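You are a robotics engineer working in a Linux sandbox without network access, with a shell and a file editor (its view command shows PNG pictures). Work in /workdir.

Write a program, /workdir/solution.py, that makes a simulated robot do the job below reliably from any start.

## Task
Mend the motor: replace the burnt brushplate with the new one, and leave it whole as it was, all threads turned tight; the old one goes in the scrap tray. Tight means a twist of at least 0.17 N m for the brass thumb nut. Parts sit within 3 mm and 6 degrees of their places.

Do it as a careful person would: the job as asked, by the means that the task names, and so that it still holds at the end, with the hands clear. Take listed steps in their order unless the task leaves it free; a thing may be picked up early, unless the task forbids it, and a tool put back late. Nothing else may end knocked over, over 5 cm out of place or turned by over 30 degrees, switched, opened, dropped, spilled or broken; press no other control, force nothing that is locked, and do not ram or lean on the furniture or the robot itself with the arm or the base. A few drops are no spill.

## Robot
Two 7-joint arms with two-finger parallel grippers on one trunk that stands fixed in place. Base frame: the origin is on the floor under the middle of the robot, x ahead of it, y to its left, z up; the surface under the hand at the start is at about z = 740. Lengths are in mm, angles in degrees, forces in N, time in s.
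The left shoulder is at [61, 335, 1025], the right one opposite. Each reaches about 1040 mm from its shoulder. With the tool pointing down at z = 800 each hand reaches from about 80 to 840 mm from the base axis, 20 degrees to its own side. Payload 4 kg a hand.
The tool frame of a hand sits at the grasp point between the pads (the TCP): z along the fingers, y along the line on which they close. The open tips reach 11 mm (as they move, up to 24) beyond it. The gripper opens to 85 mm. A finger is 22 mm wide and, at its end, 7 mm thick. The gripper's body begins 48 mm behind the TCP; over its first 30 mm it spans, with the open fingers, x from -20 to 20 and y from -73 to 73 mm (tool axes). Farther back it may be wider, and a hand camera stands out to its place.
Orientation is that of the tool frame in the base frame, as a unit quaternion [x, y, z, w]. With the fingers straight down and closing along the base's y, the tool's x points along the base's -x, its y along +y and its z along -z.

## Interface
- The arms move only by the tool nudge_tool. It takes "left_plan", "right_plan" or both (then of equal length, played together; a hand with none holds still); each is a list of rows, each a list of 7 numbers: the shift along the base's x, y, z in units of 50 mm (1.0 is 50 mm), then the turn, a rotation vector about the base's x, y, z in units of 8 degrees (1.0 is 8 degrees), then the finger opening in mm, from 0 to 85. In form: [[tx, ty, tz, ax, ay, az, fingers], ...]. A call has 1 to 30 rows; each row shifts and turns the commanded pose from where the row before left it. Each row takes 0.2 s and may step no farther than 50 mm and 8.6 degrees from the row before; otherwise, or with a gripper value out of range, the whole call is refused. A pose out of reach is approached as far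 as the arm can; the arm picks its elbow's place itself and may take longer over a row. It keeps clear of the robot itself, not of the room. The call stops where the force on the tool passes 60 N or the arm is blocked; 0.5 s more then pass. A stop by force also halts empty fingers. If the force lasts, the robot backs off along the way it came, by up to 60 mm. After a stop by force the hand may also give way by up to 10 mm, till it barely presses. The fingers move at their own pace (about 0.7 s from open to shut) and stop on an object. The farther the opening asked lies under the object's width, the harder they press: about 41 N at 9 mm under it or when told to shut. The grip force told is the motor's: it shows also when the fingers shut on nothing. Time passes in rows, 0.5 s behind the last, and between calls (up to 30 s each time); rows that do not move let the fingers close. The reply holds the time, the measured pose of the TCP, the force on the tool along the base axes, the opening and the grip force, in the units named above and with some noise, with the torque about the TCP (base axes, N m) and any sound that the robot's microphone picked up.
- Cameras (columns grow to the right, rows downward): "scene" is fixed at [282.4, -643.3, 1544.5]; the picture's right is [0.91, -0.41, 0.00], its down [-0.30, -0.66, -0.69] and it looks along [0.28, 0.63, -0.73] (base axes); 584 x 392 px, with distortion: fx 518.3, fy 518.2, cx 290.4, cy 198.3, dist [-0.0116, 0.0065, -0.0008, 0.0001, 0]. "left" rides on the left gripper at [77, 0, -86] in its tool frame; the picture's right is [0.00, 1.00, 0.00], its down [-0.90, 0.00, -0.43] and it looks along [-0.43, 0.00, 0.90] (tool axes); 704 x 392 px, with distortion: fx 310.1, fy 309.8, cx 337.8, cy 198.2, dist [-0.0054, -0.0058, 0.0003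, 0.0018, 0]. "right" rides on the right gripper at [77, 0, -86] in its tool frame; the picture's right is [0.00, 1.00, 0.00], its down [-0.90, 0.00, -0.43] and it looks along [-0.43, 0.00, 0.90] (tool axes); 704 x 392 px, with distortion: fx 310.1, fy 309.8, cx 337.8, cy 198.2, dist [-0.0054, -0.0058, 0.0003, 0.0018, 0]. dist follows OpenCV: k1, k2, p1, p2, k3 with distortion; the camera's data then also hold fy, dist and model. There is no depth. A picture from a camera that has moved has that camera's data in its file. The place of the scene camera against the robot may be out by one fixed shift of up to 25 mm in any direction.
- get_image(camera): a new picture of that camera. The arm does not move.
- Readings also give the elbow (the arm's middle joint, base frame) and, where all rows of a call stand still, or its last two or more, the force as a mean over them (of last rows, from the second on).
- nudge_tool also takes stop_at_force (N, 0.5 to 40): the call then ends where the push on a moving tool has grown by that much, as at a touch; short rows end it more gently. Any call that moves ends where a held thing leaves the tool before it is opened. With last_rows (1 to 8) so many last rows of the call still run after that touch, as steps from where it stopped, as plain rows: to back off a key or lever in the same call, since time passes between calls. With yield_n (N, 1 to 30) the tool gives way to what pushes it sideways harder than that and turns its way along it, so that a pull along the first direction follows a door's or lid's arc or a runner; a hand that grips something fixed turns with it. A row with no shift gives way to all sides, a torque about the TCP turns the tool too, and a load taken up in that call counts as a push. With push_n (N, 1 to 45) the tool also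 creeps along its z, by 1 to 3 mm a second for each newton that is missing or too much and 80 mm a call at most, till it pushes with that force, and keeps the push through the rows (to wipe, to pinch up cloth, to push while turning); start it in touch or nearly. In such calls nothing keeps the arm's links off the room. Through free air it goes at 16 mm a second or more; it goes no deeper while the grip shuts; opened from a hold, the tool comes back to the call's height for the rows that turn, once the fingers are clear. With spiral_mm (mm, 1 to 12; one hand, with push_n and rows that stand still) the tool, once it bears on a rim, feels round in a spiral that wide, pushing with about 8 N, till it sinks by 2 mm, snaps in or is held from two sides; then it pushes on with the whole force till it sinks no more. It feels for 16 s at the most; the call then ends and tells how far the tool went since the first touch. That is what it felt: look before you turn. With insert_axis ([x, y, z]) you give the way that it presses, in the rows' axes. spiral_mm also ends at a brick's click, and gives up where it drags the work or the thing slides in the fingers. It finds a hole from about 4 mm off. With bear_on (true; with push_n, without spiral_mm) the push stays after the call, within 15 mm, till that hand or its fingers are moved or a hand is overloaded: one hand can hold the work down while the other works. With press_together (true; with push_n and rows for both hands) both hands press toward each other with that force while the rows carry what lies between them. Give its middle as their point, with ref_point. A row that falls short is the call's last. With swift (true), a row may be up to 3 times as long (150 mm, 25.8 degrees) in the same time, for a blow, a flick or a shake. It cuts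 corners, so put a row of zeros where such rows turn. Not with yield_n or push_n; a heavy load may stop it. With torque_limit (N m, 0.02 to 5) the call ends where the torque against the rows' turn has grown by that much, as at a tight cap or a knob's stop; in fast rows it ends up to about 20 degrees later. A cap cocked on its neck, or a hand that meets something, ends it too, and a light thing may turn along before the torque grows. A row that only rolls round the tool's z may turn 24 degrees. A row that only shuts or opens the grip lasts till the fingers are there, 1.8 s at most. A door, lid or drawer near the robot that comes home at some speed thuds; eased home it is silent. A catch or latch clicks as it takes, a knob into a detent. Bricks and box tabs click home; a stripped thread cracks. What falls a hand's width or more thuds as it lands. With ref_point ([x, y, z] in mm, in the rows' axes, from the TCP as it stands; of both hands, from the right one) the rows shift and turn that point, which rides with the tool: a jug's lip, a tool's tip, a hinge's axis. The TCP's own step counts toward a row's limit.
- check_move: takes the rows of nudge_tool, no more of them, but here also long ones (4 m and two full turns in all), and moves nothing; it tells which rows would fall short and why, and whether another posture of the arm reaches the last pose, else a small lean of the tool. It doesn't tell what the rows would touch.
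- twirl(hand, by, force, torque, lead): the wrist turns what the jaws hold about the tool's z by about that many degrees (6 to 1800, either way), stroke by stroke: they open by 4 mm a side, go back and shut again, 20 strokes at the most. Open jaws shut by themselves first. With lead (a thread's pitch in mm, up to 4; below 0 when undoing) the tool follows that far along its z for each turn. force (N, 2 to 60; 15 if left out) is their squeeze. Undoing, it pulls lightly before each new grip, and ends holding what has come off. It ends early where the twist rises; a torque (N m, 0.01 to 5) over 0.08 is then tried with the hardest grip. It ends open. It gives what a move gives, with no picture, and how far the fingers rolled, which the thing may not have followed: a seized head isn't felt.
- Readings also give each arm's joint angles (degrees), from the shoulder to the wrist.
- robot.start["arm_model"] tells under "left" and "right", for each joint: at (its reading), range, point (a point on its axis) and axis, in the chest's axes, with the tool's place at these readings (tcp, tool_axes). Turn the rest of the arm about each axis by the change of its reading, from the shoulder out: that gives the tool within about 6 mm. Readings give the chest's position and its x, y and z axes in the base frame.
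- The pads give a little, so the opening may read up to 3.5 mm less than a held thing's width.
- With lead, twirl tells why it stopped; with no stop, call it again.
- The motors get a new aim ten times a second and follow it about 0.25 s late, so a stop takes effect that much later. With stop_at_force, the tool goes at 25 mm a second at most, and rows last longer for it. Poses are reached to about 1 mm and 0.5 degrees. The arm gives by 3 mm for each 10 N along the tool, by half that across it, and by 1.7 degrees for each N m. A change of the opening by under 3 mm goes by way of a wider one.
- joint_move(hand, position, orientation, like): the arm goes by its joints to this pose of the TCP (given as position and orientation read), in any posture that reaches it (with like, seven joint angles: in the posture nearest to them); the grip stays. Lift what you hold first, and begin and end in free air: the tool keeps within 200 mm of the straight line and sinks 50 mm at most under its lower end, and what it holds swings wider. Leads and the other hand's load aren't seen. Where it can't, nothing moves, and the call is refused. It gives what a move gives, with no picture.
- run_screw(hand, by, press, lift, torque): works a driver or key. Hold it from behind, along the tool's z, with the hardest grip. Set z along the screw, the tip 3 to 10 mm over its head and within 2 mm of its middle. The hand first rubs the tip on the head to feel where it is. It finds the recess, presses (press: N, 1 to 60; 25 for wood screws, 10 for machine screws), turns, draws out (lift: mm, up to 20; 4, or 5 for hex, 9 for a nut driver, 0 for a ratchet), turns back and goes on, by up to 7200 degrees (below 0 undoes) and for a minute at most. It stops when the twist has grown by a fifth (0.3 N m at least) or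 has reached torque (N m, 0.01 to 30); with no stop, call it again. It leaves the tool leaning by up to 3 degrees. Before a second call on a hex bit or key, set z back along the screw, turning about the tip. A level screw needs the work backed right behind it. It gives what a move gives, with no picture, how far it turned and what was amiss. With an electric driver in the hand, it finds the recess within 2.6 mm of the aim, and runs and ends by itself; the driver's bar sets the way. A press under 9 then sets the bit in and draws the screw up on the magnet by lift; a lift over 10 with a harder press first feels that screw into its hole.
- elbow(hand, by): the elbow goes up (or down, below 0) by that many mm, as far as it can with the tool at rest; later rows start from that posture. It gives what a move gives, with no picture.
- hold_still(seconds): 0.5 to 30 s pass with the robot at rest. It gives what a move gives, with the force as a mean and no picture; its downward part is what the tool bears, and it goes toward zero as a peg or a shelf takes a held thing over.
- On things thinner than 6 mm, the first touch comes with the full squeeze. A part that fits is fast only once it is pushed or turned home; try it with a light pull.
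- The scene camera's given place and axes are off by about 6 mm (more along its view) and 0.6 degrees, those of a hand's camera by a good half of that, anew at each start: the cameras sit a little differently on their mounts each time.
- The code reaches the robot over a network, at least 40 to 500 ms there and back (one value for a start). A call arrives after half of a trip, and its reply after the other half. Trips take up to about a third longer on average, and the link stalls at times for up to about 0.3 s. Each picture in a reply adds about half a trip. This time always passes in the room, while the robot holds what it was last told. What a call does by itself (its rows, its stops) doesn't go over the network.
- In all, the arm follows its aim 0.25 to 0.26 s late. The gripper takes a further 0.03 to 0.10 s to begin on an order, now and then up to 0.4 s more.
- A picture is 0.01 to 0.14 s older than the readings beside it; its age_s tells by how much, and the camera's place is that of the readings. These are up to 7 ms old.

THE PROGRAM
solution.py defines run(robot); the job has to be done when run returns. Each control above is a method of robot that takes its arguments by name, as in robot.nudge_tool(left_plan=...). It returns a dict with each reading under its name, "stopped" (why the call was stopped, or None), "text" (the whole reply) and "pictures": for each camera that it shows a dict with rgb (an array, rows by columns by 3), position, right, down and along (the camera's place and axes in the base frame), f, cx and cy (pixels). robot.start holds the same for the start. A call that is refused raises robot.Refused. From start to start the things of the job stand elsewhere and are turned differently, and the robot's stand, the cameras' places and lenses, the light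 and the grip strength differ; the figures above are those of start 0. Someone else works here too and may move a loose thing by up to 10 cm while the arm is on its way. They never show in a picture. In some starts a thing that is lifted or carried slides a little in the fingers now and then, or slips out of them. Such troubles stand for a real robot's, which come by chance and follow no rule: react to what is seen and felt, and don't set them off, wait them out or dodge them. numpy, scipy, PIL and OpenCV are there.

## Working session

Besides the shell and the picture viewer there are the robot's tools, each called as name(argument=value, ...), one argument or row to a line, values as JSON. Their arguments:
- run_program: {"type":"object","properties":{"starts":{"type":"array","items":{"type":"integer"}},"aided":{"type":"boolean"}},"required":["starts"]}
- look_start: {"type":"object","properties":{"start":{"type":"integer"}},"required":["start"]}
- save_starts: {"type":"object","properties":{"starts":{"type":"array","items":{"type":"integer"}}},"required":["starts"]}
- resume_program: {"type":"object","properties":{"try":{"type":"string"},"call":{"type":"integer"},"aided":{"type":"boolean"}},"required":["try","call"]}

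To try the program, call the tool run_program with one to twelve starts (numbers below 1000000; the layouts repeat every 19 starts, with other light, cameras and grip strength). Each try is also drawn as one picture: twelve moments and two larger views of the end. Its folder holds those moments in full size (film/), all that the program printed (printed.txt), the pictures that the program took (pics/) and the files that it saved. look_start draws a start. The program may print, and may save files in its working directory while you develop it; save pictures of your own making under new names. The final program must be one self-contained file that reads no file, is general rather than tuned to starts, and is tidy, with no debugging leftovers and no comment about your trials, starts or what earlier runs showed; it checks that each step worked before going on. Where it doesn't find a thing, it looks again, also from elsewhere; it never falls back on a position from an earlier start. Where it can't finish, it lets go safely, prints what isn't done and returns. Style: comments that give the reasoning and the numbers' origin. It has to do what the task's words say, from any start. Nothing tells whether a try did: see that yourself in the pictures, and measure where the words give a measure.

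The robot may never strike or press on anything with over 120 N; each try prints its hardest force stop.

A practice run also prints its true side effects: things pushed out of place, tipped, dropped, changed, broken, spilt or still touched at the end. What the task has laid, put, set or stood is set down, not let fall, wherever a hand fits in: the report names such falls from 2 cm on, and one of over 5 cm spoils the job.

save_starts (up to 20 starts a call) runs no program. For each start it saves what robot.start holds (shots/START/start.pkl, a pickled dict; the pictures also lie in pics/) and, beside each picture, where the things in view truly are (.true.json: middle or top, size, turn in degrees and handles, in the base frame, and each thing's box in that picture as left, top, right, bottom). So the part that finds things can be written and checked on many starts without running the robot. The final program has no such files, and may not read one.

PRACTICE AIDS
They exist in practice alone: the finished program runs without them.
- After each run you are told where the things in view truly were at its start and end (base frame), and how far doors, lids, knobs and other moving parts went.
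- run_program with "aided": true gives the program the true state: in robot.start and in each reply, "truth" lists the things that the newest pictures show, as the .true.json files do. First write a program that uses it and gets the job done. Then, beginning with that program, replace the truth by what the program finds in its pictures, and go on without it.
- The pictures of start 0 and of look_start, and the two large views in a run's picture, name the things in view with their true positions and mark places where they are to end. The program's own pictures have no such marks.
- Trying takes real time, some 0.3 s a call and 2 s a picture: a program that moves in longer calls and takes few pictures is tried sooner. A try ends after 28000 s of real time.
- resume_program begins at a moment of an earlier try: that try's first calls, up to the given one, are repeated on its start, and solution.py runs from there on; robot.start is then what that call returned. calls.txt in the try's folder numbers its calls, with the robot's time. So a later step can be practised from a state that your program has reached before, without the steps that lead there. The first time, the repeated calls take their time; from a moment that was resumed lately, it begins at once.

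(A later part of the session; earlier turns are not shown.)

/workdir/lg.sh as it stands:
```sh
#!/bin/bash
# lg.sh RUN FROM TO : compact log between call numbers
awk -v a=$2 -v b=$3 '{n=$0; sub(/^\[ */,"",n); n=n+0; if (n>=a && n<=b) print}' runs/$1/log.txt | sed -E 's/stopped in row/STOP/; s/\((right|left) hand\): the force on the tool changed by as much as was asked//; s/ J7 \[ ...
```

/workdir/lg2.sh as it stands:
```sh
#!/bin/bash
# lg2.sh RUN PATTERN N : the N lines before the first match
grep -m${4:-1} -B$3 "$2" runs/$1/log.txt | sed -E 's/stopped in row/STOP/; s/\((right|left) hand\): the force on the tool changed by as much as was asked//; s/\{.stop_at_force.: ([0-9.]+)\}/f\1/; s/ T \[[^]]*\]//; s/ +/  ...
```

run_program(
  starts=[0,1,3,5,6,8],
  aided=true,
)

```text
start 0: the program ran to its end; ended at 1465 s after 471 calls; force stops 0; side effects: mend burnt on the floor; mend burnt was dropped, not set down; picture: runs/032_start0/film.png
truly, at the start (base frame, mm): new brushplate middle [519.0, 130.0, 747.0], turned -38.0 degrees; motor end cover middle [635.0, -50.0, 831.0], turned -90.0 degrees; brass thumb nut middle [635.0, -12.0, 850.0], turned -90.0 degrees; brass thumb nut middle [635.0, -88.0, 850.0], turned -90.0 degrees; scrap tray top [656.0, -320.0, 744.0], turned -116.0 degrees
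truly, at the end (base frame, mm): new brushplate middle [519.0, 130.0, 747.0], turned -38.0 degrees; insulating disc middle [758.0, -97.0, 745.0], turned -30.0 degrees; motor end cover middle [395.0, 40.0, 759.0], turned 173.0 degrees; brass thumb nut middle [496.0, -19.0, 753.0], turned -81.0 degrees; brass thumb nut middle [537.0, -158.0, 751.0], turned -166.0 degrees; burnt brushplate middle [218.0, -205.0, 7.0], turned 174.0 degrees; scrap tray top [656.0, -320.0, 744.0], turned -116.0 degrees
recover: right arm stopped in row 11 (right hand): the held thing left the tool
REST cover call 109 out 1 [ 36.2 191.7  19.1] tilt 180 RECOVERED 61
REST cover call 184 in 4 [-19.8  -0.3  97.1] tilt 28 RECOVERED 32
recover: the hand cannot get at the insulating disc
recover: the hand cannot get at the insulating disc
recover: the hand cannot get at the insulating disc
REST insulating disc call 250 still 2 [123.2 -47.3   5.1] tilt 180 LOST 39
REST burnt brushplate call 303 in 2 [-313.8 -143.3    7.1] tilt 0 RECOVERED 53
fetch burnt brushplate: the burnt brushplate has slipped out of the fingers
fetch burnt brushplate: right arm stopped in row 15 (right hand): the arm was blocked (hand on the other arm)
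fetch burnt brushplate: right arm meets something at [440. 230. 982.]
NOT FETCHED burnt brushplate

start 1: the program ran to its end; ended at 1943 s after 725 calls; force stops 0; side effects: none; picture: runs/032_start1/film.png
truly, at the start (base frame, mm): new brushplate middle [534.0, 190.0, 747.0], turned -143.0 degrees; motor end cover middle [585.0, 0.0, 831.0], turned -90.0 degrees; brass thumb nut middle [585.0, 38.0, 850.0], turned -90.0 degrees; brass thumb nut middle [585.0, -38.0, 850.0], turned -90.0 degrees; scrap tray top [563.0, -226.0, 744.0], turned -90.0 degrees; scrap tray middle [563.0, -226.0, 752.0], turned -90.0 degrees; white loom lead middle [574.0, -476.0, 744.0]; white loom plug middle [719.0, -410.0, 748.0], turned -90.0 degrees; red loom lead middle [620.0, -511.0, 744.0]
truly, at the end (base frame, mm): new brushplate middle [356.0, 41.0, 747.0], turned -45.0 degrees; insulating disc middle [405.0, 159.0, 745.0], turned 178.0 degrees; motor end cover middle [385.0, -130.0, 759.0], turned -7.0 degrees; brass thumb nut middle [445.0, -29.0, 753.0], turned -92.0 degrees; brass thumb nut middle [473.0, 96.0, 752.0], turned -145.0 degrees; burnt brushplate middle [484.0, 4.0, 747.0], turned -96.0 degrees; scrap tray top [570.0, -279.0, 744.0], turned -68.0 degrees; scrap tray middle [570.0, -279.0, 752.0], turned -68.0 degrees
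REST cover call 110 still 8 [ -7.9  -1.3 104.9] tilt 16 RECOVERED 39
REST cover call 162 out 0 [-19.9  -0.3  96.9] tilt 28 RECOVERED 52
REST insulating disc call 248 in 3 [-147.9   68.7    4.9] tilt 180 RECOVERED 79
REST insulating disc call 341 out 0 [-24.9 133.7   6.9] tilt 4 RECOVERED 32
recover: the burnt brushplate was not found
recover: the burnt brushplate was not found
recover: the burnt brushplate was not found
REST burnt brushplate call 408 out 0 [-74.9   3.7  41.9] tilt 62 LOST 188
REST new brushplate call 609 out 1 [ -53.9 -126.3    6.9] tilt 180 RECOVERED 51
REST new brushplate call 674 out 0 [-76.9  58.7  16.9] tilt 12 RECOVERED 32

start 3: the program ran to its end; ended at 1375 s after 536 calls; force stops 0; side effects: mend cap is still touched; picture: runs/032_start3/film.png
truly, at the start (base frame, mm): new brushplate middle [430.0, 82.0, 747.0], turned -2.0 degrees; motor end cover middle [585.0, -50.0, 831.0], turned -90.0 degrees; brass thumb nut middle [585.0, -12.0, 850.0], turned -90.0 degrees; brass thumb nut middle [585.0, -88.0, 850.0], turned -90.0 degrees; scrap tray top [513.0, -309.0, 744.0], turned -74.0 degrees; scrap tray middle [513.0, -309.0, 752.0], turned -74.0 degrees; white loom lead middle [574.0, -526.0, 744.0]; white loom plug middle [719.0, -460.0, 748.0], turned -90.0 degrees; red loom lead middle [620.0, -561.0, 744.0]; blue loom lead middle [615.0, -604.0, 744.0]; red loom plug middle [718.0, -617.0, 748.0], turned -180.0 degrees; blue loom plug middle [654.0, -682.0, 748.0], turned -180.0 degrees
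truly, at the end (base frame, mm): new brushplate middle [430.0, 82.0, 747.0], turned -2.0 degrees; insulating disc middle [524.0, 170.0, 745.0], turned -74.0 degrees; motor end cover middle [530.0, -107.0, 793.0], turned -80.0 degrees; brass thumb nut middle [445.0, -30.0, 753.0], turned -95.0 degrees; brass thumb nut middle [475.0, -139.0, 753.0], turned -80.0 degrees; burnt brushplate middle [586.0, -49.0, 822.0], turned -90.0 degrees; scrap tray top [514.0, -309.0, 744.0], turned -74.0 degrees; scrap tray middle [514.0, -309.0, 752.0], turned -74.0 degrees; motor leaflet middle [890.0, -139.0, 873.0], turned -101.0 degrees
REST cover call 112 out 0 [-20.   -0.3  96. ] tilt 28 RECOVERED 41
recover: the cover was not found
recover: the cover was not found
recover: the cover was not found
REST cover call 166 in 2 [-54.  -57.3  52. ] tilt 56 LOST 135
recover: there is no room for the hand at the insulating disc
REST insulating disc call 314 still 46 [   2.  -155.3    5. ] tilt 180 RECOVERED 73
REST insulating disc call 401 in 2 [-164.   -54.3    5. ] tilt 180 RECOVERED 85
fetch burnt brushplate: the fingers met something on the way to the burnt brushplate
fetch burnt brushplate: the fingers met something on the way to the burnt brushplate
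fetch burnt brushplate: the fingers met something on the way to the burnt brushplate
NOT FETCHED burnt brushplate

start 5: the program ran to its end; ended at 1440 s after 618 calls; force stops 0; side effects: mend burnt was dropped, not set down; picture: runs/032_start5/film.png
truly, at the start (base frame, mm): new brushplate middle [534.0, 171.0, 747.0], turned -150.0 degrees; motor end cover middle [635.0, -50.0, 831.0], turned -90.0 degrees; brass thumb nut middle [635.0, -12.0, 850.0], turned -90.0 degrees; brass thumb nut middle [635.0, -88.0, 850.0], turned -90.0 degrees; scrap tray top [649.0, -314.0, 744.0], turned -55.0 degrees; scrap tray middle [649.0, -314.0, 752.0], turned -55.0 degrees
truly, at the end (base frame, mm): new brushplate middle [415.0, 91.0, 747.0], turned -137.0 degrees; insulating disc middle [484.0, -230.0, 745.0], turned -12.0 degrees; motor end cover middle [404.0, -80.0, 759.0], turned -2.0 degrees; brass thumb nut middle [524.0, 42.0, 753.0], turned -82.0 degrees; brass thumb nut middle [521.0, -143.0, 753.0], turned -78.0 degrees; burnt brushplate middle [553.0, 61.0, 755.0], turned -138.0 degrees; scrap tray top [649.0, -314.0, 744.0], turned -55.0 degrees
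REST cover call 110 in 1 [-98.7 -78.3  25.1] tilt 6 RECOVERED 41
REST cover call 162 in 2 [-167.7  -22.3   19.1] tilt 180 RECOVERED 83
REST insulating disc call 279 still 6 [-138.7   -9.3    5.1] tilt 0 RECOVERED 19
REST insulating disc call 312 in 4 [-149.7  -29.3    5.1] tilt 180 RECOVERED 77
recover: right arm does not reach [591.  68. 925.]
recover: right arm does not reach [591.  68. 925.]
recover: right arm does not reach [591.  69. 925.]
REST burnt brushplate call 425 in 2 [-76.7 106.7  15.1] tilt 165 LOST 68
REST new brushplate call 510 still 11 [-97.7  15.7   7.1] tilt 0 RECOVERED 39
REST new brushplate call 560 in 1 [-101.7  -14.3    7.1] tilt 0 RECOVERED 39

start 6: the program ran to its end; ended at 986 s after 427 calls; force stops 0; side effects: none; picture: runs/032_start6/film.png
truly, at the start (base frame, mm): new brushplate middle [527.0, 149.0, 747.0], turned -72.0 degrees; motor end cover middle [585.0, 0.0, 831.0], turned -90.0 degrees; brass thumb nut middle [585.0, 38.0, 850.0], turned -90.0 degrees; brass thumb nut middle [585.0, -38.0, 850.0], turned -90.0 degrees; scrap tray top [551.0, -255.0, 744.0], turned -94.0 degrees; scrap tray middle [551.0, -255.0, 752.0], turned -94.0 degrees; white loom lead middle [574.0, -476.0, 744.0]; white loom plug middle [719.0, -410.0, 748.0], turned -90.0 degrees; red loom lead middle [620.0, -511.0, 744.0]; blue loom lead middle [615.0, -554.0, 744.0]
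truly, at the end (base frame, mm): new brushplate middle [527.0, 149.0, 747.0], turned -72.0 degrees; insulating disc middle [393.0, 282.0, 745.0], turned -61.0 degrees; motor end cover middle [356.0, -90.0, 759.0], turned 179.0 degrees; brass thumb nut middle [444.0, 32.0, 753.0], turned -99.0 degrees; brass thumb nut middle [475.0, -90.0, 753.0], turned -72.0 degrees; burnt brushplate middle [588.0, 49.0, 821.0], turned 48.0 degrees; scrap tray top [550.0, -274.0, 744.0], turned -96.0 degrees; motor leaflet middle [829.0, 64.0, 873.0], turned -89.0 degrees; scrap tray middle [550.0, -274.0, 752.0], turned -96.0 degrees
REST cover call 111 in 4 [ 1.  -0.2 91. ] tilt 0 RECOVERED 12
REST cover call 137 out 1 [ -24.  -165.2   23. ] tilt 169 RECOVERED 52
recover: left arm stopped in row 15 (left hand): the held thing left the tool
recover: right arm meets something at [383. 300. 930.]
recover: right arm stopped in row 3 (left hand): the arm was blocked (hand on the other arm)
REST insulating disc call 224 out 0 [-107.   -47.2    5. ] tilt 180 LOST 55
REST burnt brushplate call 296 in 1 [-99.  -19.2   7. ] tilt 0 RECOVERED 40
recover: right arm does not reach [571.  38. 963.]
recover: right arm does not reach [572.  38. 963.]
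recover: right arm does not reach [572.  38. 963.]
REST burnt brushplate call 347 still 45 [ 3.  48.8 81. ] tilt 25 LOST 80

start 8: the program ran to its end; ended at 469 s after 172 calls; force stops 0; side effects: none; picture: runs/032_start8/film.png
truly, at the start (base frame, mm): new brushplate middle [537.0, 55.0, 747.0], turned 58.0 degrees; motor end cover middle [685.0, -50.0, 831.0], turned -90.0 degrees; brass thumb nut middle [685.0, -12.0, 850.0], turned -90.0 degrees; brass thumb nut middle [685.0, -88.0, 850.0], turned -90.0 degrees; scrap tray top [664.0, -315.0, 744.0], turned -106.0 degrees; scrap tray middle [664.0, -315.0, 752.0], turned -106.0 degrees
truly, at the end (base frame, mm): new brushplate middle [537.0, 55.0, 747.0], turned 58.0 degrees; motor end cover middle [706.0, -50.0, 840.0], turned -68.0 degrees; brass thumb nut middle [545.0, -60.0, 753.0], turned -78.0 degrees; brass thumb nut middle [576.0, -139.0, 753.0], turned -74.0 degrees; burnt brushplate middle [686.0, -50.0, 822.0], turned -90.0 degrees; scrap tray top [664.0, -315.0, 744.0], turned -106.0 degrees; motor leaflet middle [947.0, -3.0, 873.0], turned -85.0 degrees; scrap tray middle [664.0, -315.0, 752.0], turned -106.0 degrees
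nut: the right nut has slipped out of the fingers
recover: right arm does not reach [719. -49. 962.]
recover: right arm does not reach [719. -49. 962.]
recover: right arm does not reach [719. -49. 963.]
REST cover call 109 in 4 [ 21.1  -0.4 100.2] tilt 18 LOST 63
```

```bash
cd /workdir; ./lg.sh 032_start0 112 170 | grep -v "^\S* \S* > \(lift\|grip\|release\)" | cut -c1-190
```

```text
[112 335.1] nudge r 3 [575. -50. 974.4] d [ 0.2 -0.2 -0.5] [-0.6 0.1 0.1] F [-0.4, -1.0, 0.6] gap 85.4 0.0
[112 335.1] > find_missing
[112 335.1] > hunt cover
[113 337.0] nudge r 5 [459.4 27.8 973.9] d [ 0.9 0. -1. ] [-0.6 0.2 0.1] F [0.5, -1.4, 0.4] gap 85.4 0.0
[114 337.0] picture lookouts
[114 337.0] > survey cover
[114 337.0] > stand_back
[115 343.6] nudge r 11 [ 377.3 -399.5 1068.8] d [-2.7 0.5 -1.1] [-18.1 0.1 0.1] F [-0.1, 0.1, -0.6] gap 85.4 0.0
[115 343.6] > calibrate_on new brushplate
[116 346.5] nudge l 9 [520.5 121. 908.9] d [ 2.2 -0.3 -1. ] [-0.3 0.1 0. ] F [0.0, 1.0, 0.1] gap 85.4 0.1
[117 347.8] nudge l 2 [518.9 122. 893.8] d [ 0.6 0.7 -1.1] [-0.3 0.1 0. ] F [0.5, -0.3, -0.4] gap 85.4 0.1
[117 347.8] > confirm new brushplate
[118 347.8] picture confirm
[118 347.8] < confirm new brushplate: err [-4.3 0.6 0.4] yaw 0.0 tilt 0.0 | true [519.0, 130.0, 747.0] -38.0 0
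[119 352.6] nudge l 15 [518.2 121.7 895.4] d [-0.1 0.4 0.5] [110. 0.2 0.1] F [-0.4, -0.3, 0.3] gap 85.4 0.1
[119 352.6] > confirm new brushplate
[120 352.6] picture confirm
[120 352.6] < confirm new brushplate: err [ 0.9 -3.8 0.4] yaw 0.3 tilt 0.0 | true [519.0, 130.0, 747.0] -38.0 0
[121 357.4] nudge l 15 [517.9 121.7 894.7] d [-0.4 0.4 -0.2] [-140.3 0.3 0.1] F [-0.1, 0.3, 0.2] gap 85.4 0.0
[121 357.4] > confirm new brushplate
[122 357.4] picture confirm
[122 357.4] < confirm new brushplate: err [3.6 2.4 0.4] yaw 0.2 tilt 0.0 | true [519.0, 130.0, 747.0] -38.0 0
[122 357.4] < calibrate_on ([0.17, 1.57, 9.19, 0.24, 0.14, 0.07], 'new brushplate: err [-0. -0.1 0.4] yaw 0.2 tilt 0.0 | true [519.0, 130.0, 747.0] -38.0 0')
[123 359.8] nudge l 2 [518.2 120.7 910.1] d [-0. -0.7 0.2] [-140.4 0.3 0.1] F [0.0, -0.3, 0.0] gap 85.4 0.1
[124 366.3] nudge l 28 [683. 145.5 925.7] d [1. 0.4 0.8] [-0.2 0.1 0. ] F [0.8, -0.8, -0.2] gap 85.4 0.1
[125 367.6] nudge l 2 [682.9 145.5 926. ] d [0.9 0.4 1.1] [-0.1 0.1 0. ] F [0.1, 0.7, 0.3] gap 85.4 0.0
[126 367.6] picture survey
[127 372.1] nudge l 15 [682.3 145.6 926. ] d [0.3 0.5 1.1] [110.1 -0. 0. ] F [0.4, 0.4, 0.6] gap 85.4 0.1
[128 372.1] picture survey
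[129 376.7] nudge l 15 [683.6 145.5 927.7] d [1.6 0.4 2.8] [-140. 0. 0.1] F [0.9, -0.3, -0.7] gap 85.4 0.1
[130 376.7] picture survey
[130 376.7] < survey cover: err [-0.2 0.1 -0.9] yaw 165.5 tilt 177.6 | true [671.0, 142.0, 759.0] 157.0 180
[130 376.7] > rescue cover
[131 400.0] nudge l 7 [679. 189.9 926.2] d [0.7 0.1 1. ] [172.5 -0.1 -0. ] F [0.2, -0.2, 0.1] gap 85.4 0.2
[132 401.3] nudge l 2 [679.7 190.2 924.9] d [ 0.7 0.7 -0.5] [172.7 2.6 -0.4] F [-0.7, 0.4, -0.7] gap 25.8 0.1
[133 407.0] nudge l 24 f6.0 [679.5 189.2 807.9] d [ 0.5 -0.3 0.3] [172.6 2.4 -0.4] F [0.1, -0.4, 0.2] gap 25.8 0.1
[134 408.3] nudge l 2 [679.8 189.6 808.6] d [0.8 0.1 1. ] [172.6 2.4 -0.4] F [-0.1, 0.1, 0.1] gap 25.8 0.0
[135 409.6] nudge l 2 [679.7 189.5 808.5] d [ 0.6 -0.1 0.8] [172.6 2.4 -0.4] F [0.2, 0.4, -0.9] gap 25.8 0.0
[136 411.5] nudge l 5 f6.0 [678.5 189.9 788.6] d [0.2 0.1 0.3] [172.6 2.6 -0.4] F [-0.1, -0.2, 1.1] gap 25.8 0.0
[137 412.9] nudge l 1 [678.5 189.9 788.9] d [0.1 0.1 0.4] [172.6 2.4 -0.3] F [0.4, -0.3, 0.0] gap 4.9 38.8
[138 414.2] nudge l 2 [678.5 189.9 788.9] d [0.1 0.1 0.4] [172.6 2.4 -0.3] F [0.8, -0.8, 0.3] gap 4.9 38.9
[139 415.9] nudge l 4 f20.0 [678.3 189.5 803.9] d [-0.1 -0.3 0.9] [172.6 2.4 -0.5] F [0.1, 0.4, -2.0] gap 4.9 39.1
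[140 417.8] nudge l 5 [677.7 190.1 910.3] d [-0.6 0.4 0.4] [172.4 0. -0.1] F [0.2, 0.0, -2.3] gap 4.9 38.4
[140 417.8] > turn_over cover cover
[141 421.5] nudge l 10 [ 378.8 399. 1069.3] d [-1.2 -1. -0.6] [179.5 0. -0.1] F [-0.6, 0.9, -1.6] gap 4.9 39.1
[142 424.8] nudge l 12 [ 421.5 151.2 1000.2] d [1.5 1.2 0.3] [180. -0.2 89.8] F [0.3, -0.9, -0.9] gap 4.9 38.4
[143 429.9] nudge r 21 [ 378.9 -399.2 1069.6] d [-1.1 0.8 -0.3] [179.1 -0.1 0.2] F [0.2, 0.1, 0.1] gap 85.4 0.1
[144 434.4] nudge r 18 [ 420.5 -149.3 999.6] d [ 0.5 0.7 -0.3] [-179.8 45.8 -90.4] F [-0.5, -0.4, 0.7] gap 85.4 0.0
[145 436.3] nudge l 5 [419.3 2.2 997.9] d [-0.7 2.2 -2. ] [180. -0. 90.2] F [-0.3, 0.3, -1.5] gap 4.9 38.3
[146 437.8] nudge r 3 [ 417.9 -74.1 1047.2] d [-1.3 -0.8 0.7] [-179.8 45.7 -90.2] F [0.2, -0.4, 0.3] gap 54.2 0.0
[147 438.9] nudge r 1 f6.0 [ 418.6 -73.2 1046.9] d [-0.6 0.1 0.4] [-179.9 45.8 -90.2] F [0.7, -0.4, -0.3] gap 54.2 0.1
[148 440.2] nudge r 2 [ 419.2 -74. 1047.2] d [ 0. -0.7 0.7] [-179.9 45.8 -90.2] F [-0.7, 0.1, 0.0] gap 54.2 0.0
[149 441.5] nudge r 2 [ 419.2 -73.9 1047.2] d [ 0. -0.5 0.6] [-179.9 45.8 -90.2] F [-0.3, -0.5, -0.1] gap 54.2 0.0
[150 443.2] nudge r 4 f6.0 [ 419.2 -57.2 1046.1] d [ 0. 0.6 -0.4] [-179.9 45.8 -90.2] F [0.3, 0.0, -0.2] gap 54.2 0.1
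[151 445.2] nudge r 1 [ 419.7 -57.7 1046.6] d [ 0.5 -0.2 0.3] [-180. 45.7 -90.3] F [1.4, -0.2, 1.5] gap 36.0 40.8
[152 446.4] nudge r 2 [ 419.7 -57.7 1046.5] d [ 0.5 -0.2 0.2] [-180. 45.7 -90.3] F [0.5, 0.5, 1.0] gap 36.0 40.3
[153 447.8] nudge l 1 [419.5 2.2 998.2] d [-0.5 2.1 -1.6] [179.8 -0. 90.2] F [0.0, -0.1, -0.1] gap 26.2 0.0
[154 448.8] nudge l 1 [419.5 2.2 997.9] d [-0.5 2.1 -1.9] [179.8 -0. 90.2] F [-0.4, 0.2, 0.7] gap 26.2 0.1
[155 450.7] nudge l 4 [420.8 20.7 998.7] d [ 0.8 1.3 -1. ] [179.8 -0. 90.2] F [0.3, -0.2, 0.3] gap 26.2 0.0
[156 453.1] nudge r 4 [ 420. -148.8 1000.5] d [-0. 1.2 0.6] [-179.9 45.8 -89.9] F [0.4, -0.3, 0.2] gap 36.0 40.5
[157 454.8] nudge l 4 [418.1 151.2 999.8] d [-1.9 1.2 -0.1] [180. -0. 90.2] F [-0.9, 0.1, 0.0] gap 26.2 0.2
[158 457.8] nudge r 18 [ 397.2 -284.4 1038.4] d [ 17.2 115.6 -31.5] [179.9 20.7 -41. ] F [-1.1, 0.3, 0.3] gap 0.0 29.8 heard: thud STOP 11 (right hand): the held thing left the tool
[158 457.8] TROUBLE right arm STOP 11 (right hand): the held thing left the tool
[158 457.8] > free_hand
[159 459.3] nudge r 3 [ 398.2 -284.8 1037.4] d [ 1. -0.4 -1. ] [179.8 20.9 -41. ] F [-0.5, -0.3, -0.5] gap 0.0 29.7
[160 460.8] nudge r 1 [ 398.2 -284.8 1037.4] d [ 1. -0.4 -1. ] [179.8 20.9 -41. ] F [0.1, 0.0, -0.4] gap 30.1 0.0
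[161 464.3] nudge r 9 [ 398.1 -285.1 1037.1] d [ 0.9 -0.7 -1.3] [179.5 -0.5 -0. ] F [-0.5, 0.4, 0.1] gap 30.1 0.0
[161 464.3] > find_missing
[161 464.3] > hunt cover
[162 469.8] nudge r 23 [ 360.2 -252. 972.5] d [ 0.4 0.6 -2.4] [-0.2 -0.3 -0.2] F [0.3, -0.4, -0.4] gap 85.2 0.0
[163 469.8] picture lookouts
[163 469.8] > survey cover
[164 475.2] nudge r 5 [ 388. -128. 923.1] d [ 0.7 0.3 -1.8] [-0.5 -0.3 -0.3] F [0.1, -0.6, -0.5] gap 85.2 0.0
[165 476.5] nudge r 2 [ 388. -127.9 924.1] d [ 0.7 0.4 -0.8] [-0.3 -0.3 -0.2] F [0.1, 0.2, 0.4] gap 85.2 0.1
[166 476.5] picture survey
[167 481.1] nudge r 15 [ 388.2 -128.8 923.2] d [ 0.9 -0.5 -1.7] [-110.4 -0.1 -0.1] F [0.4, -0.4, 0.7] gap 85.2 0.0
[168 481.1] picture survey
[169 485.6] nudge r 15 [ 387.6 -128.2 923.8] d [ 0.3 0.1 -1.1] [139.8 -0.1 -0.1] F [-0.4, -0.1, -0.3] gap 85.2 0.0
[170 485.6] picture survey
[170 485.6] < survey cover: err [-0. 0. -0.5] yaw 0.4 tilt 0.1 | true [387.0, -129.0, 759.0] -78.0 0
[170 485.6] < hunt cover: err [-0. 0. -0.5] yaw 0.4 tilt 0.1 | true [387.0, -129.0, 759.0] -78.0 0
[170 485.6] > take cover
```

```bash
cd /workdir && ./lg.sh 032_start6 226 280 | cut -c1-190; ./lg2.sh 032_start0 "hand on the other arm" 22 | cut -c1-200
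```

```text
[226 493.6] picture run
[226 493.6] DROPPED insulating disc [478.0, -47.0, 745.0] 180
[226 493.6] > free_hand
[227 495.0] nudge r 3 [524.5 -0.1 974.4] d [-0.5 -0.3 -0.6] [-1.3 0.1 -0.1] F [-0.3, 0.3, 0.2] gap 85.2 0.1
[227 495.0] > find_missing
[227 495.0] > hunt insulating disc
[228 496.5] nudge r 5 [402.6 -66.2 974.3] d [-0.4 -1.2 -0.7] [-1.3 0.2 0. ] F [0.1, -0.5, -0.5] gap 85.2 0.0
[229 496.5] picture lookouts
[229 496.5] > survey insulating disc
[230 500.1] nudge r 4 [477.4 -46.8 924.3] d [-1.6 -0.2 -0.7] [-1.1 0.1 -0.1] F [-0.9, 0.2, 0.2] gap 85.2 0.1
[231 501.1] nudge r 2 [478.5 -47.1 924.3] d [-0.5 -0.5 -0.7] [-1.3 0.1 -0.1] F [0.5, -0.3, 0.2] gap 85.2 0.1
[232 501.1] picture survey
[233 504.8] nudge r 15 [478.2 -46.8 924.8] d [-0.8 -0.2 -0.2] [-111.3 0. 0.3] F [0.0, 0.3, -0.5] gap 85.2 0.1
[234 504.8] picture survey
[235 508.6] nudge r 15 [478.9 -46.9 924.9] d [-0.1 -0.3 -0.1] [138.7 0.3 -0. ] F [-0.2, -0.2, 0.7] gap 85.2 0.1
[236 508.6] picture survey
[236 508.6] < survey insulating disc: err [-0. -0.2 0.3] yaw -154.0 tilt 179.5 | true [478.0, -47.0, 745.0] 8.0 180
[236 508.6] > rescue insulating disc
[237 523.5] nudge r 14 [477.1 -47. 924.7] d [-0.7 0.2 -0.3] [-117.3 0.2 -0.1] F [-0.3, -0.2, 0.6] gap 85.2 0.1
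[237 523.5] > grip insulating disc
[238 524.4] nudge r 2 [477.4 -46. 924.7] d [-0.4 1.2 -0.3] [-117.3 -0. 0.4] F [-0.1, -0.3, -0.8] gap 78.4 0.0
[239 531.0] nudge r 30 f6.0 [477.4 -46. 777.6] d [-0.4 1.2 -1.5] [-117.3 0. 0.3] F [-0.5, -0.6, 0.1] gap 78.4 0.0
[240 532.0] nudge r 2 f6.0 [476.9 -46.6 768.1] d [-0.9 0.6 -1.3] [-117.3 -0. 0.4] F [0.8, 1.4, -0.6] gap 78.4 0.1
[241 532.9] nudge r 2 [477.7 -46.8 769. ] d [-0.1 0.4 -0.4] [-117.3 0. 0.3] F [-0.9, 0.2, 0.0] gap 78.4 0.1
[242 533.9] nudge r 2 [477.8 -46.8 769.1] d [ 0. 0.4 -0.3] [-117.3 -0. 0.4] F [0.5, 1.2, 0.4] gap 78.4 0.0
[243 535.1] nudge r 3 f6.0 [477.5 -46.7 760.3] d [-0.3 0.5 -0.8] [-117.3 -0. 0.4] F [0.3, -0.1, 0.1] gap 78.4 0.0
[244 536.7] nudge r 1 [477.8 -46.9 760.3] d [ 0.1 0.1 -0.4] [-117.2 -0. 0.4] F [0.2, -0.1, 0.2] gap 61.4 34.8
[245 537.7] nudge r 2 [477.7 -46.9 760.3] d [ 0. 0.1 -0.4] [-117.2 -0. 0.4] F [-0.3, 0.1, 0.1] gap 61.4 34.7
[245 537.7] > lift insulating disc
[246 539.0] nudge r 4 f20.0 [477.4 -47.4 773.8] d [-0.3 -0.4 -0.7] [-117.3 -0. 0.4] F [0.0, -0.4, -0.1] gap 61.4 34.9
[247 540.8] nudge r 6 [477.6 -47.4 911. ] d [ 0. -0.3 1. ] [-117.2 0.1 0.1] F [-0.7, -0.6, 0.1] gap 61.4 34.7
[247 540.8] > turn_over insulating disc insulating disc
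[248 543.5] nudge r 10 [ 381.2 -399.5 1069.6] d [ 1.2 0.5 -0.4] [178.7 0.2 -0.1] F [-0.2, -0.8, -0.2] gap 61.4 34.7
[249 546.5] nudge r 12 [ 419.5 -150.6 999. ] d [-0.5 -0.6 -1. ] [179.9 1.2 -90.2] F [0.9, -1.2, -0.3] gap 61.4 34.8
[250 551.3] nudge l 21 [ 378. 401.1 1068.5] d [-2. 1.1 -1.5] [-179.7 0.1 -0.1] F [0.8, -0.5, -0.6] gap 85.5 0.2
[251 555.4] nudge l 18 [419.1 151.1 998.4] d [-0.9 1.1 -1.6] [-180. 45.3 89.6] F [1.3, -0.1, -0.1] gap 85.5 0.2
[252 557.0] nudge r 5 [419.3 -0.2 998.8] d [-0.7 -0.2 -1.2] [-180. 1.3 -90.2] F [-0.1, 0.9, 0.3] gap 61.4 34.8
[253 558.4] nudge l 4 [418.2 49. 998.8] d [-1.1 0.6 -1.1] [179.5 45.3 90.2] F [0.9, 0.2, 0.9] gap 35.4 0.0
[254 559.1] nudge l 1 f6.0 [418.3 49.3 997.8] d [-1. 0.9 -1.1] [179.6 45.3 90.2] F [0.4, -0.4, 0.6] gap 35.4 0.1
[255 560.1] nudge l 2 [419.3 48.8 998.8] d [ 0. 0.4 -0.1] [179.6 45.3 90.1] F [-0.9, -0.6, 0.8] gap 35.4 0.0
[256 561.1] nudge l 2 [419.3 48.8 998.7] d [ 0. 0.4 -0.2] [179.6 45.3 90.2] F [-0.1, 0.1, 0.3] gap 35.4 0.1
[257 562.4] nudge l 4 f6.0 [419.1 36.6 998.1] d [-0.2 0.3 -0.8] [179.6 45.3 90.1] F [-1.0, 0.0, -0.4] gap 35.4 0.0
[258 563.6] nudge l 1 [419.3 37.2 998.7] d [0.1 0.7 0.1] [179.6 45.3 90.2] F [1.3, 1.3, 2.2] gap 19.6 34.9
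[259 564.6] nudge l 2 [419.3 37.2 998.8] d [0.1 0.7 0.2] [179.6 45.3 90.2] F [1.6, 1.1, 2.9] gap 19.6 34.8
[259 564.6] > release insulating disc
[260 565.5] nudge r 1 [419. -0.6 999.2] d [-1. -0.6 -0.7] [180. 1.3 -90. ] F [0.1, 0.2, -0.6] gap 78.8 0.1
[261 566.3] nudge r 1 [418.9 -0.6 999. ] d [-1.1 -0.6 -0.9] [-179.8 1.3 -90. ] F [-1.2, 0.1, 0.5] gap 78.8 0.1
[262 567.5] nudge r 3 [419.4 -8.6 999.4] d [-0.6 -0.3 -0.5] [180. 1.3 -90. ] F [0.0, -0.1, 0.7] gap 78.8 0.0
[263 568.8] nudge l 4 [419.7 150.3 998.8] d [-0.3 0.3 -1.2] [179.5 45.3 90.3] F [0.2, 0.2, -0.4] gap 19.6 34.3
[264 570.4] nudge r 5 [ 420.9 -150.8 1000.4] d [ 0.9 -0.8 0.4] [180. 1.3 -89.8] F [0.0, 0.5, -0.3] gap 78.8 0.1
[265 574.6] nudge l 18 [ 379.7 400.3 1070.1] d [-0.3 0.3 0.1] [-180. 0.3 -0.1] F [0.2, 0.2, 0.0] gap 19.6 35.1
[266 577.5] nudge r 12 [ 381.1 -399.6 1071. ] d [1.1 0.4 1. ] [178.7 0. -0.1] F [-0.2, 0.6, 0.7] gap 78.8 0.1
[266 577.5] > set_down insulating disc
[267 581.1] nudge l 23 [388.2 233.6 974.3] d [ -6.8 113.4 64.3] [73.5 0.3 0. ] F [0.5, 0.5, 0.2] gap 0.0 28.5 heard: thud STOP 15 (left hand): the held thing left the tool
[267 581.1] TROUBLE left arm STOP 15 (left hand): the held thing left the tool
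[267 581.1] > free_hand
[268 582.3] nudge l 3 [388.1 233.6 974.3] d [-0.1 0. 0. ] [73.5 0.3 0. ] F [0.2, 0.0, 0.2] gap 0.0 27.8
[269 583.4] nudge l 1 [388.2 233.6 974.3] d [0. 0. 0.] [73.5 0.3 0. ] F [0.5, 0.4, 0.3] gap 30.1 0.1
[269 583.4] > find_missing
[269 583.4] > hunt insulating disc
[269 583.4] > stand_back
[270 585.6] nudge l 8 [ 379.3 400.8 1069.7] d [-0.7 0.8 -0.3] [17.4 -0.1 0. ] F [0.4, -0.3, 0.9] gap 85.3 0.0
[271 590.8] nudge r 23 [363.3 234.5 976.5] d [0.2 0.7 1.5] [-1.1 -0.1 -0.3] F [-0.2, -0.4, 0.9] gap 85.2 0.0
[272 590.8] picture lookouts
[272 590.8] > survey insulating disc
[273 594.0] nudge r 3 [391.1 278.3 925.6] d [-0.5 0. 0.6] [-1.3 0. -0.1] F [-0.8, 0.1, 0.3] gap 85.2 0.1
[274 594.9] nudge r 2 [391.7 278.6 925.9] d [0.1 0.3 0.9] [-1.3 0. -0.1] F [0.1, -0.1, -0.4] gap 85.2 0.1
[275 594.9] picture survey
[276 598.6] nudge r 15 [382.3 300.6 930.2] d [-9.3 22.3 5.2] [-108.8 -4.2 7.2] F [-40.7, -2.6, -12.0] gap 85.2 0.1
[277 599.6] nudge r 2 [382.8 300.5 930.2] d [-8.8 22.2 5.2] [-108.9 -4.2 7.4] F [-41.9, -2.0, -11.5] gap 85.2 0.0
[277 599.6] TROUBLE right arm meets something at [383. 300. 930.]
[277 599.6] > free_hand
[278 600.8] nudge r 3 [383. 300.4 930.2] d [ 0.2 -0.1 0. ] [-108.9 -4.2 7.4] F [-42.1, -2.3, -11.9] gap 85.2 0.1
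[279 601.9] nudge r 3 [381.2 294.4 936.2] d [6.2 9.2 6. ] [-105.4 -0.4 5.3] F [7.9, 0.8, -0.8] gap 85.2 0.0 the right forearm leant on something, up to 17 N stops so far: 1 STOP 3 (left hand
[279 601.9] TROUBLE right arm STOP 3 (left hand): the arm was blocked (hand on the other arm)
[279 601.9] > free_hand
[280 603.1] nudge r 3 [367.8 295.6 934.6] d [-13.4 1.2 -1.6] [-105.6 0.4 2.1] F [0.2, 0.3, -0.7] gap 85.2 0.1 the right forearm leant on something, up to 13 N stops so far: 1
[401 1181.3] nudge r 28 [602.9 75.9 977.8] d [0.1 0.9 2.9] [ 0.1 -0.1 0.3] F [0.5, 0.6, 0.4] gap 85.1 0.0 J7 [ 18. 6. 101. 142.]
[402 1181.3] picture lookouts
[402 1181.3] > survey burnt brushplate
[403 1187.3] nudge r 4 [621.4 -30.9 924.1] d [ 0.4 1.4 -0.8] [ 0.1 -0.1 0.3] F [-0.4, -0.6, 0.5] gap 85.1 0.0 J7 [ 49. 5. 80. 150.]
[404 1188.6] nudge r 2 [621.4 -31. 924.3] d [ 0.4 1.3 -0.6] [ 0. -0.1 0.3] F [-0.3, -0.2, 0.6] gap 85.1 0.0 J7 [ 49. 5. 80. 150.]
[405 1188.6] picture survey
[406 1193.2] nudge r 15 [620.9 -31.3 925.8] d [-0.1 1. 0.9] [-110. -0.1 0.1] F [-0.6, 0.5, -0.2] gap 85.1 0.0 J7 [ 50. -12. 80. 48.]
[407 1193.2] picture survey
[408 1197.7] nudge r 15 [621.4 -31.1 925.8] d [0.4 1.2 0.9] [140.2 -0.1 0.3] F [0.0, -0.3, -0.3] gap 85.1 0.0 J7 [ 50. -29. 84. -54.]
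[409 1197.7] picture survey
[409 1197.7] < survey burnt brushplate: est None None None truth [([218.0, -205.0, 7.0], 174.0, 0)]
[409 1197.7] > survey burnt brushplate
[410 1221.2] nudge r 28 [634.6 -47.5 963.3] d [-0.2 2.2 0.9] [-0. 0.3 0.3] F [-1.0, 0.2, -0.4] gap 85.1 0.1 J7 [ 43. 3. 86. 152.]
[411 1222.4] nudge r 2 [634.6 -47.5 963.4] d [-0.2 2.2 1. ] [-0.1 0.3 0.3] F [-0.3, -0.5, 0.2] gap 85.1 0.1 J7 [ 43. 3. 86. 152.]
[412 1222.4] picture survey
[413 1227.0] nudge r 15 [635.2 -47.6 963.8] d [0.4 2.1 1.4] [-110. 0. 0.3] F [0.2, -0.3, 0.4] gap 85.1 0.0 J7 [ 43. -12. 87. 50.]
[414 1227.0] picture survey
[415 1231.5] nudge r 15 [634.7 -47.6 963.8] d [-0.1 2.1 1.4] [140. -0. 0.1] F [0.4, -0.5, 0.6] gap 85.1 0.1 J7 [ 43. -28. 90. -54.]
[416 1231.5] picture survey
[416 1231.5] < survey burnt brushplate: est None None None truth [([218.0, -205.0, 7.0], 174.0, 0)]
[417 1257.9] nudge r 27 [ 609.5 -339.1 976.6] d [-0.3 0.6 1.7] [-6.8 0.1 0.5] F [0.6, -0.9, -0.1] gap 85.1 0.0 J7 [ 69. 5. 75. 171.]
[418 1257.9] picture lookouts
[419 1265.0] nudge r 15 [449.5 209.6 978.8] d [ 29.7 -30.7 3.9] [-2. 0.9 1. ] F [0.7, -0.7, -1.3] gap 85.1 0.0 J7 [ 31. 10. 93. 120.] stops so far: 1 STOP 15 (right hand): the arm was blocked (hand on
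```

```bash
cd /workdir && ls -la . src && wc -l src/*.py && cat build.sh && md5sum solution.py final_030.py && cat ed.py
```

```text
.:
total 656
drwxr-xr-x  14 agent agent   4096 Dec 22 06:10 .
drwxr-xr-x  22 root  root    4096 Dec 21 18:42 ..
drwxr-xr-x   2 agent agent   4096 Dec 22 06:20 __pycache__
-rw-r--r--   1 agent agent   1908 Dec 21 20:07 body.py
-rwxr-xr-x   1 agent agent    298 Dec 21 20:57 build.sh
-rw-r--r--   1 agent agent    393 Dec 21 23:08 ed.py
-rw-r--r--   1 agent agent  89732 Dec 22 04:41 fallen.pkl
-rw-r--r--   1 agent agent  90998 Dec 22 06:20 final.py
-rw-r--r--   1 agent agent  81371 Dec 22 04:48 final_030.py
-rw-r--r--   1 agent agent    972 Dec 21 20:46 fixes.pkl
-rw-r--r--   1 agent agent  11480 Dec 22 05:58 groups.pkl
-rwxr-xr-x   1 agent agent    436 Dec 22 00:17 lg.sh
-rwxr-xr-x   1 agent agent    310 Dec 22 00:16 lg2.sh
-rw-r--r--   1 agent agent   4961 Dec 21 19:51 lib0.py
-rw-r--r--   1 agent agent   1136 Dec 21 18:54 mont.py
-rw-r--r--   1 agent agent   1155 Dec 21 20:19 ortho0.py
drwxr-xr-x   2 agent agent   4096 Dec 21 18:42 pics
drwxr-xr-x 169 agent agent   4096 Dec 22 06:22 runs
drwxr-xr-x  41 agent agent   4096 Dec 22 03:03 shots
-rw-r--r--   1 agent agent 100482 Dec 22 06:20 solution.py
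drwxr-xr-x   2 agent agent   4096 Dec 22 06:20 src
drwxr-xr-x   2 agent agent   4096 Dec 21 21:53 src_014
drwxr-xr-x   2 agent agent   4096 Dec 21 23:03 src_017
drwxr-xr-x   2 agent agent   4096 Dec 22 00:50 src_021
drwxr-xr-x   2 agent agent   4096 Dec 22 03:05 src_025
drwxr-xr-x   2 agent agent   4096 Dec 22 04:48 src_029
drwxr-xr-x   3 agent agent   4096 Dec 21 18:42 start0
-rw-r--r--   1 agent agent    766 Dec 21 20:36 t1.py
-rw-r--r--   1 agent agent    628 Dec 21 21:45 t10.py
-rw-r--r--   1 agent agent    458 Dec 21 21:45 t11.py
-rw-r--r--   1 agent agent   1502 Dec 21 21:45 t12.py
-rw-r--r--   1 agent agent    454 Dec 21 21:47 t13.py
-rw-r--r--   1 agent agent    752 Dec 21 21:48 t14.py
-rw-r--r--   1 agent agent   1161 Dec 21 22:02 t15.py
-rw-r--r--   1 agent agent    751 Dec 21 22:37 t16.py
-rw-r--r--   1 agent agent    560 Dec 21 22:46 t17.py
-rw-r--r--   1 agent agent    976 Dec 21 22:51 t18.py
-rw-r--r--   1 agent agent    687 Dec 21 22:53 t19.py
-rw-r--r--   1 agent agent   1613 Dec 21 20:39 t2.py
-rw-r--r--   1 agent agent    981 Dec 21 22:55 t20.py
-rw-r--r--   1 agent agent   1057 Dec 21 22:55 t21.py
-rw-r--r--   1 agent agent    873 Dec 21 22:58 t22.py
-rw-r--r--   1 agent agent   1815 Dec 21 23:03 t23.py
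-rw-r--r--   1 agent agent    795 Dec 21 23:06 t24.py
-rw-r--r--   1 agent agent    835 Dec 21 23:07 t25.py
-rw-r--r--   1 agent agent    889 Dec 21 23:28 t26.py
-rw-r--r--   1 agent agent   1682 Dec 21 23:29 t27.py
-rw-r--r--   1 agent agent    762 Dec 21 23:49 t28.py
-rw-r--r--   1 agent agent   1152 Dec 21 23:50 t29.py
-rw-r--r--   1 agent agent   1018 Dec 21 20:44 t3.py
-rw-r--r--   1 agent agent    446 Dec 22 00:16 t30.py
-rw-r--r--   1 agent agent    214 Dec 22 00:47 t31.py
-rw-r--r--   1 agent agent    840 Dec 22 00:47 t32.py
-rw-r--r--   1 agent agent    728 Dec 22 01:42 t33.py
-rw-r--r--   1 agent agent    861 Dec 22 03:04 t34.py
-rw-r--r--   1 agent agent    538 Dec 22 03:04 t35.py
-rw-r--r--   1 agent agent    884 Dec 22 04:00 t36.py
-rw-r--r--   1 agent agent    115 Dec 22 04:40 t37.py
-rw-r--r--   1 agent agent   1544 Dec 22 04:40 t38.py
-rw-r--r--   1 agent agent    708 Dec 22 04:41 t39.py
-rw-r--r--   1 agent agent   2199 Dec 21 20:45 t4.py
-rw-r--r--   1 agent agent   1702 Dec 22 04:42 t40.py
-rw-r--r--   1 agent agent   2944 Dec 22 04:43 t41.py
-rw-r--r--   1 agent agent    986 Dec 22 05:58 t42.py
-rw-r--r--   1 agent agent   2993 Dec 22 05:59 t43.py
-rw-r--r--   1 agent agent    343 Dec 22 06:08 t44.py
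-rw-r--r--   1 agent agent   1337 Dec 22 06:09 t45.py
-rw-r--r--   1 agent agent   2825 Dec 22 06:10 t46.py
-rw-r--r--   1 agent agent   1831 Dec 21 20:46 t5.py
-rw-r--r--   1 agent agent   2439 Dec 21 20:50 t6.py
-rw-r--r--   1 agent agent   1191 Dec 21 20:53 t7.py
-rw-r--r--   1 agent agent    615 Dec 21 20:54 t8.py
-rw-r--r--   1 agent agent   1249 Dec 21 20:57 t9.py
drwxr-xr-x   2 agent agent   4096 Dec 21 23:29 v
-rw-r--r--   1 agent agent   3303 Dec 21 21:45 vlib.py

src:
total 148
drwxr-xr-x  2 agent agent  4096 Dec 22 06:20 .
drwxr-xr-x 14 agent agent  4096 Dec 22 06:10 ..
-rw-r--r--  1 agent agent 13334 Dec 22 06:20 arm.py
-rw-r--r--  1 agent agent  1686 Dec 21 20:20 collect.py
-rw-r--r--  1 agent agent  6279 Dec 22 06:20 dev.py
-rw-r--r--  1 agent agent  1314 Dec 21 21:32 exp1.py
-rw-r--r--  1 agent agent  1027 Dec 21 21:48 exp2.py
-rw-r--r--  1 agent agent  2484 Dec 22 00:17 exp3.py
-rw-r--r--  1 agent agent  1354 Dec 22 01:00 exp4.py
-rw-r--r--  1 agent agent  1606 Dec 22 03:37 exp5.py
-rw-r--r--  1 agent agent  3144 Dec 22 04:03 exp6.py
-rw-r--r--  1 agent agent  3205 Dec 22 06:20 exp7.py
-rw-r--r--  1 agent agent   922 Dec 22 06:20 head.py
-rw-r--r--  1 agent agent 48917 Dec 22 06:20 job.py
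-rw-r--r--  1 agent agent 13006 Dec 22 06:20 parts.py
-rw-r--r--  1 agent agent 14813 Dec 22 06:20 vision.py
   279 src/arm.py
    30 src/collect.py
    92 src/dev.py
    24 src/exp1.py
    19 src/exp2.py
    39 src/exp3.py
    24 src/exp4.py
    31 src/exp5.py
    56 src/exp6.py
    54 src/exp7.py
    22 src/head.py
   935 src/job.py
   246 src/parts.py
   274 src/vision.py
  2125 total
#!/bin/bash
cd /workdir
cat src/head.py src/arm.py <(echo; echo) src/vision.py <(echo; echo) src/parts.py <(echo; echo) src/job.py > final.py
if [ "$1" = final ]; then cp final.py solution.py; else cat final.py src/dev.py $1 > solution.py; fi
python3 -m py_compile solution.py && wc -l solution.py
bd482d1f50343221e25e3e930a1b06a8  solution.py
8d2e93c4c44ae613f2e668bb1e0e1a9a  final_030.py
def sub(path,old,new,count=1):
    s=open(path).read()
    assert s.count(old)>=1,(path,old)
    assert count!=1 or s.count(old)==1,(path,old,s.count(old))
    open(path,'w').write(s.replace(old,new))
def between(path,first,last,new):
    s=open(path).read()
    assert s.count(first)==1,(first,s.count(first))
    a=s.index(first); b=s.index(last,a)
    open(path,'w').write(s[:a]+new+s[b:])
```

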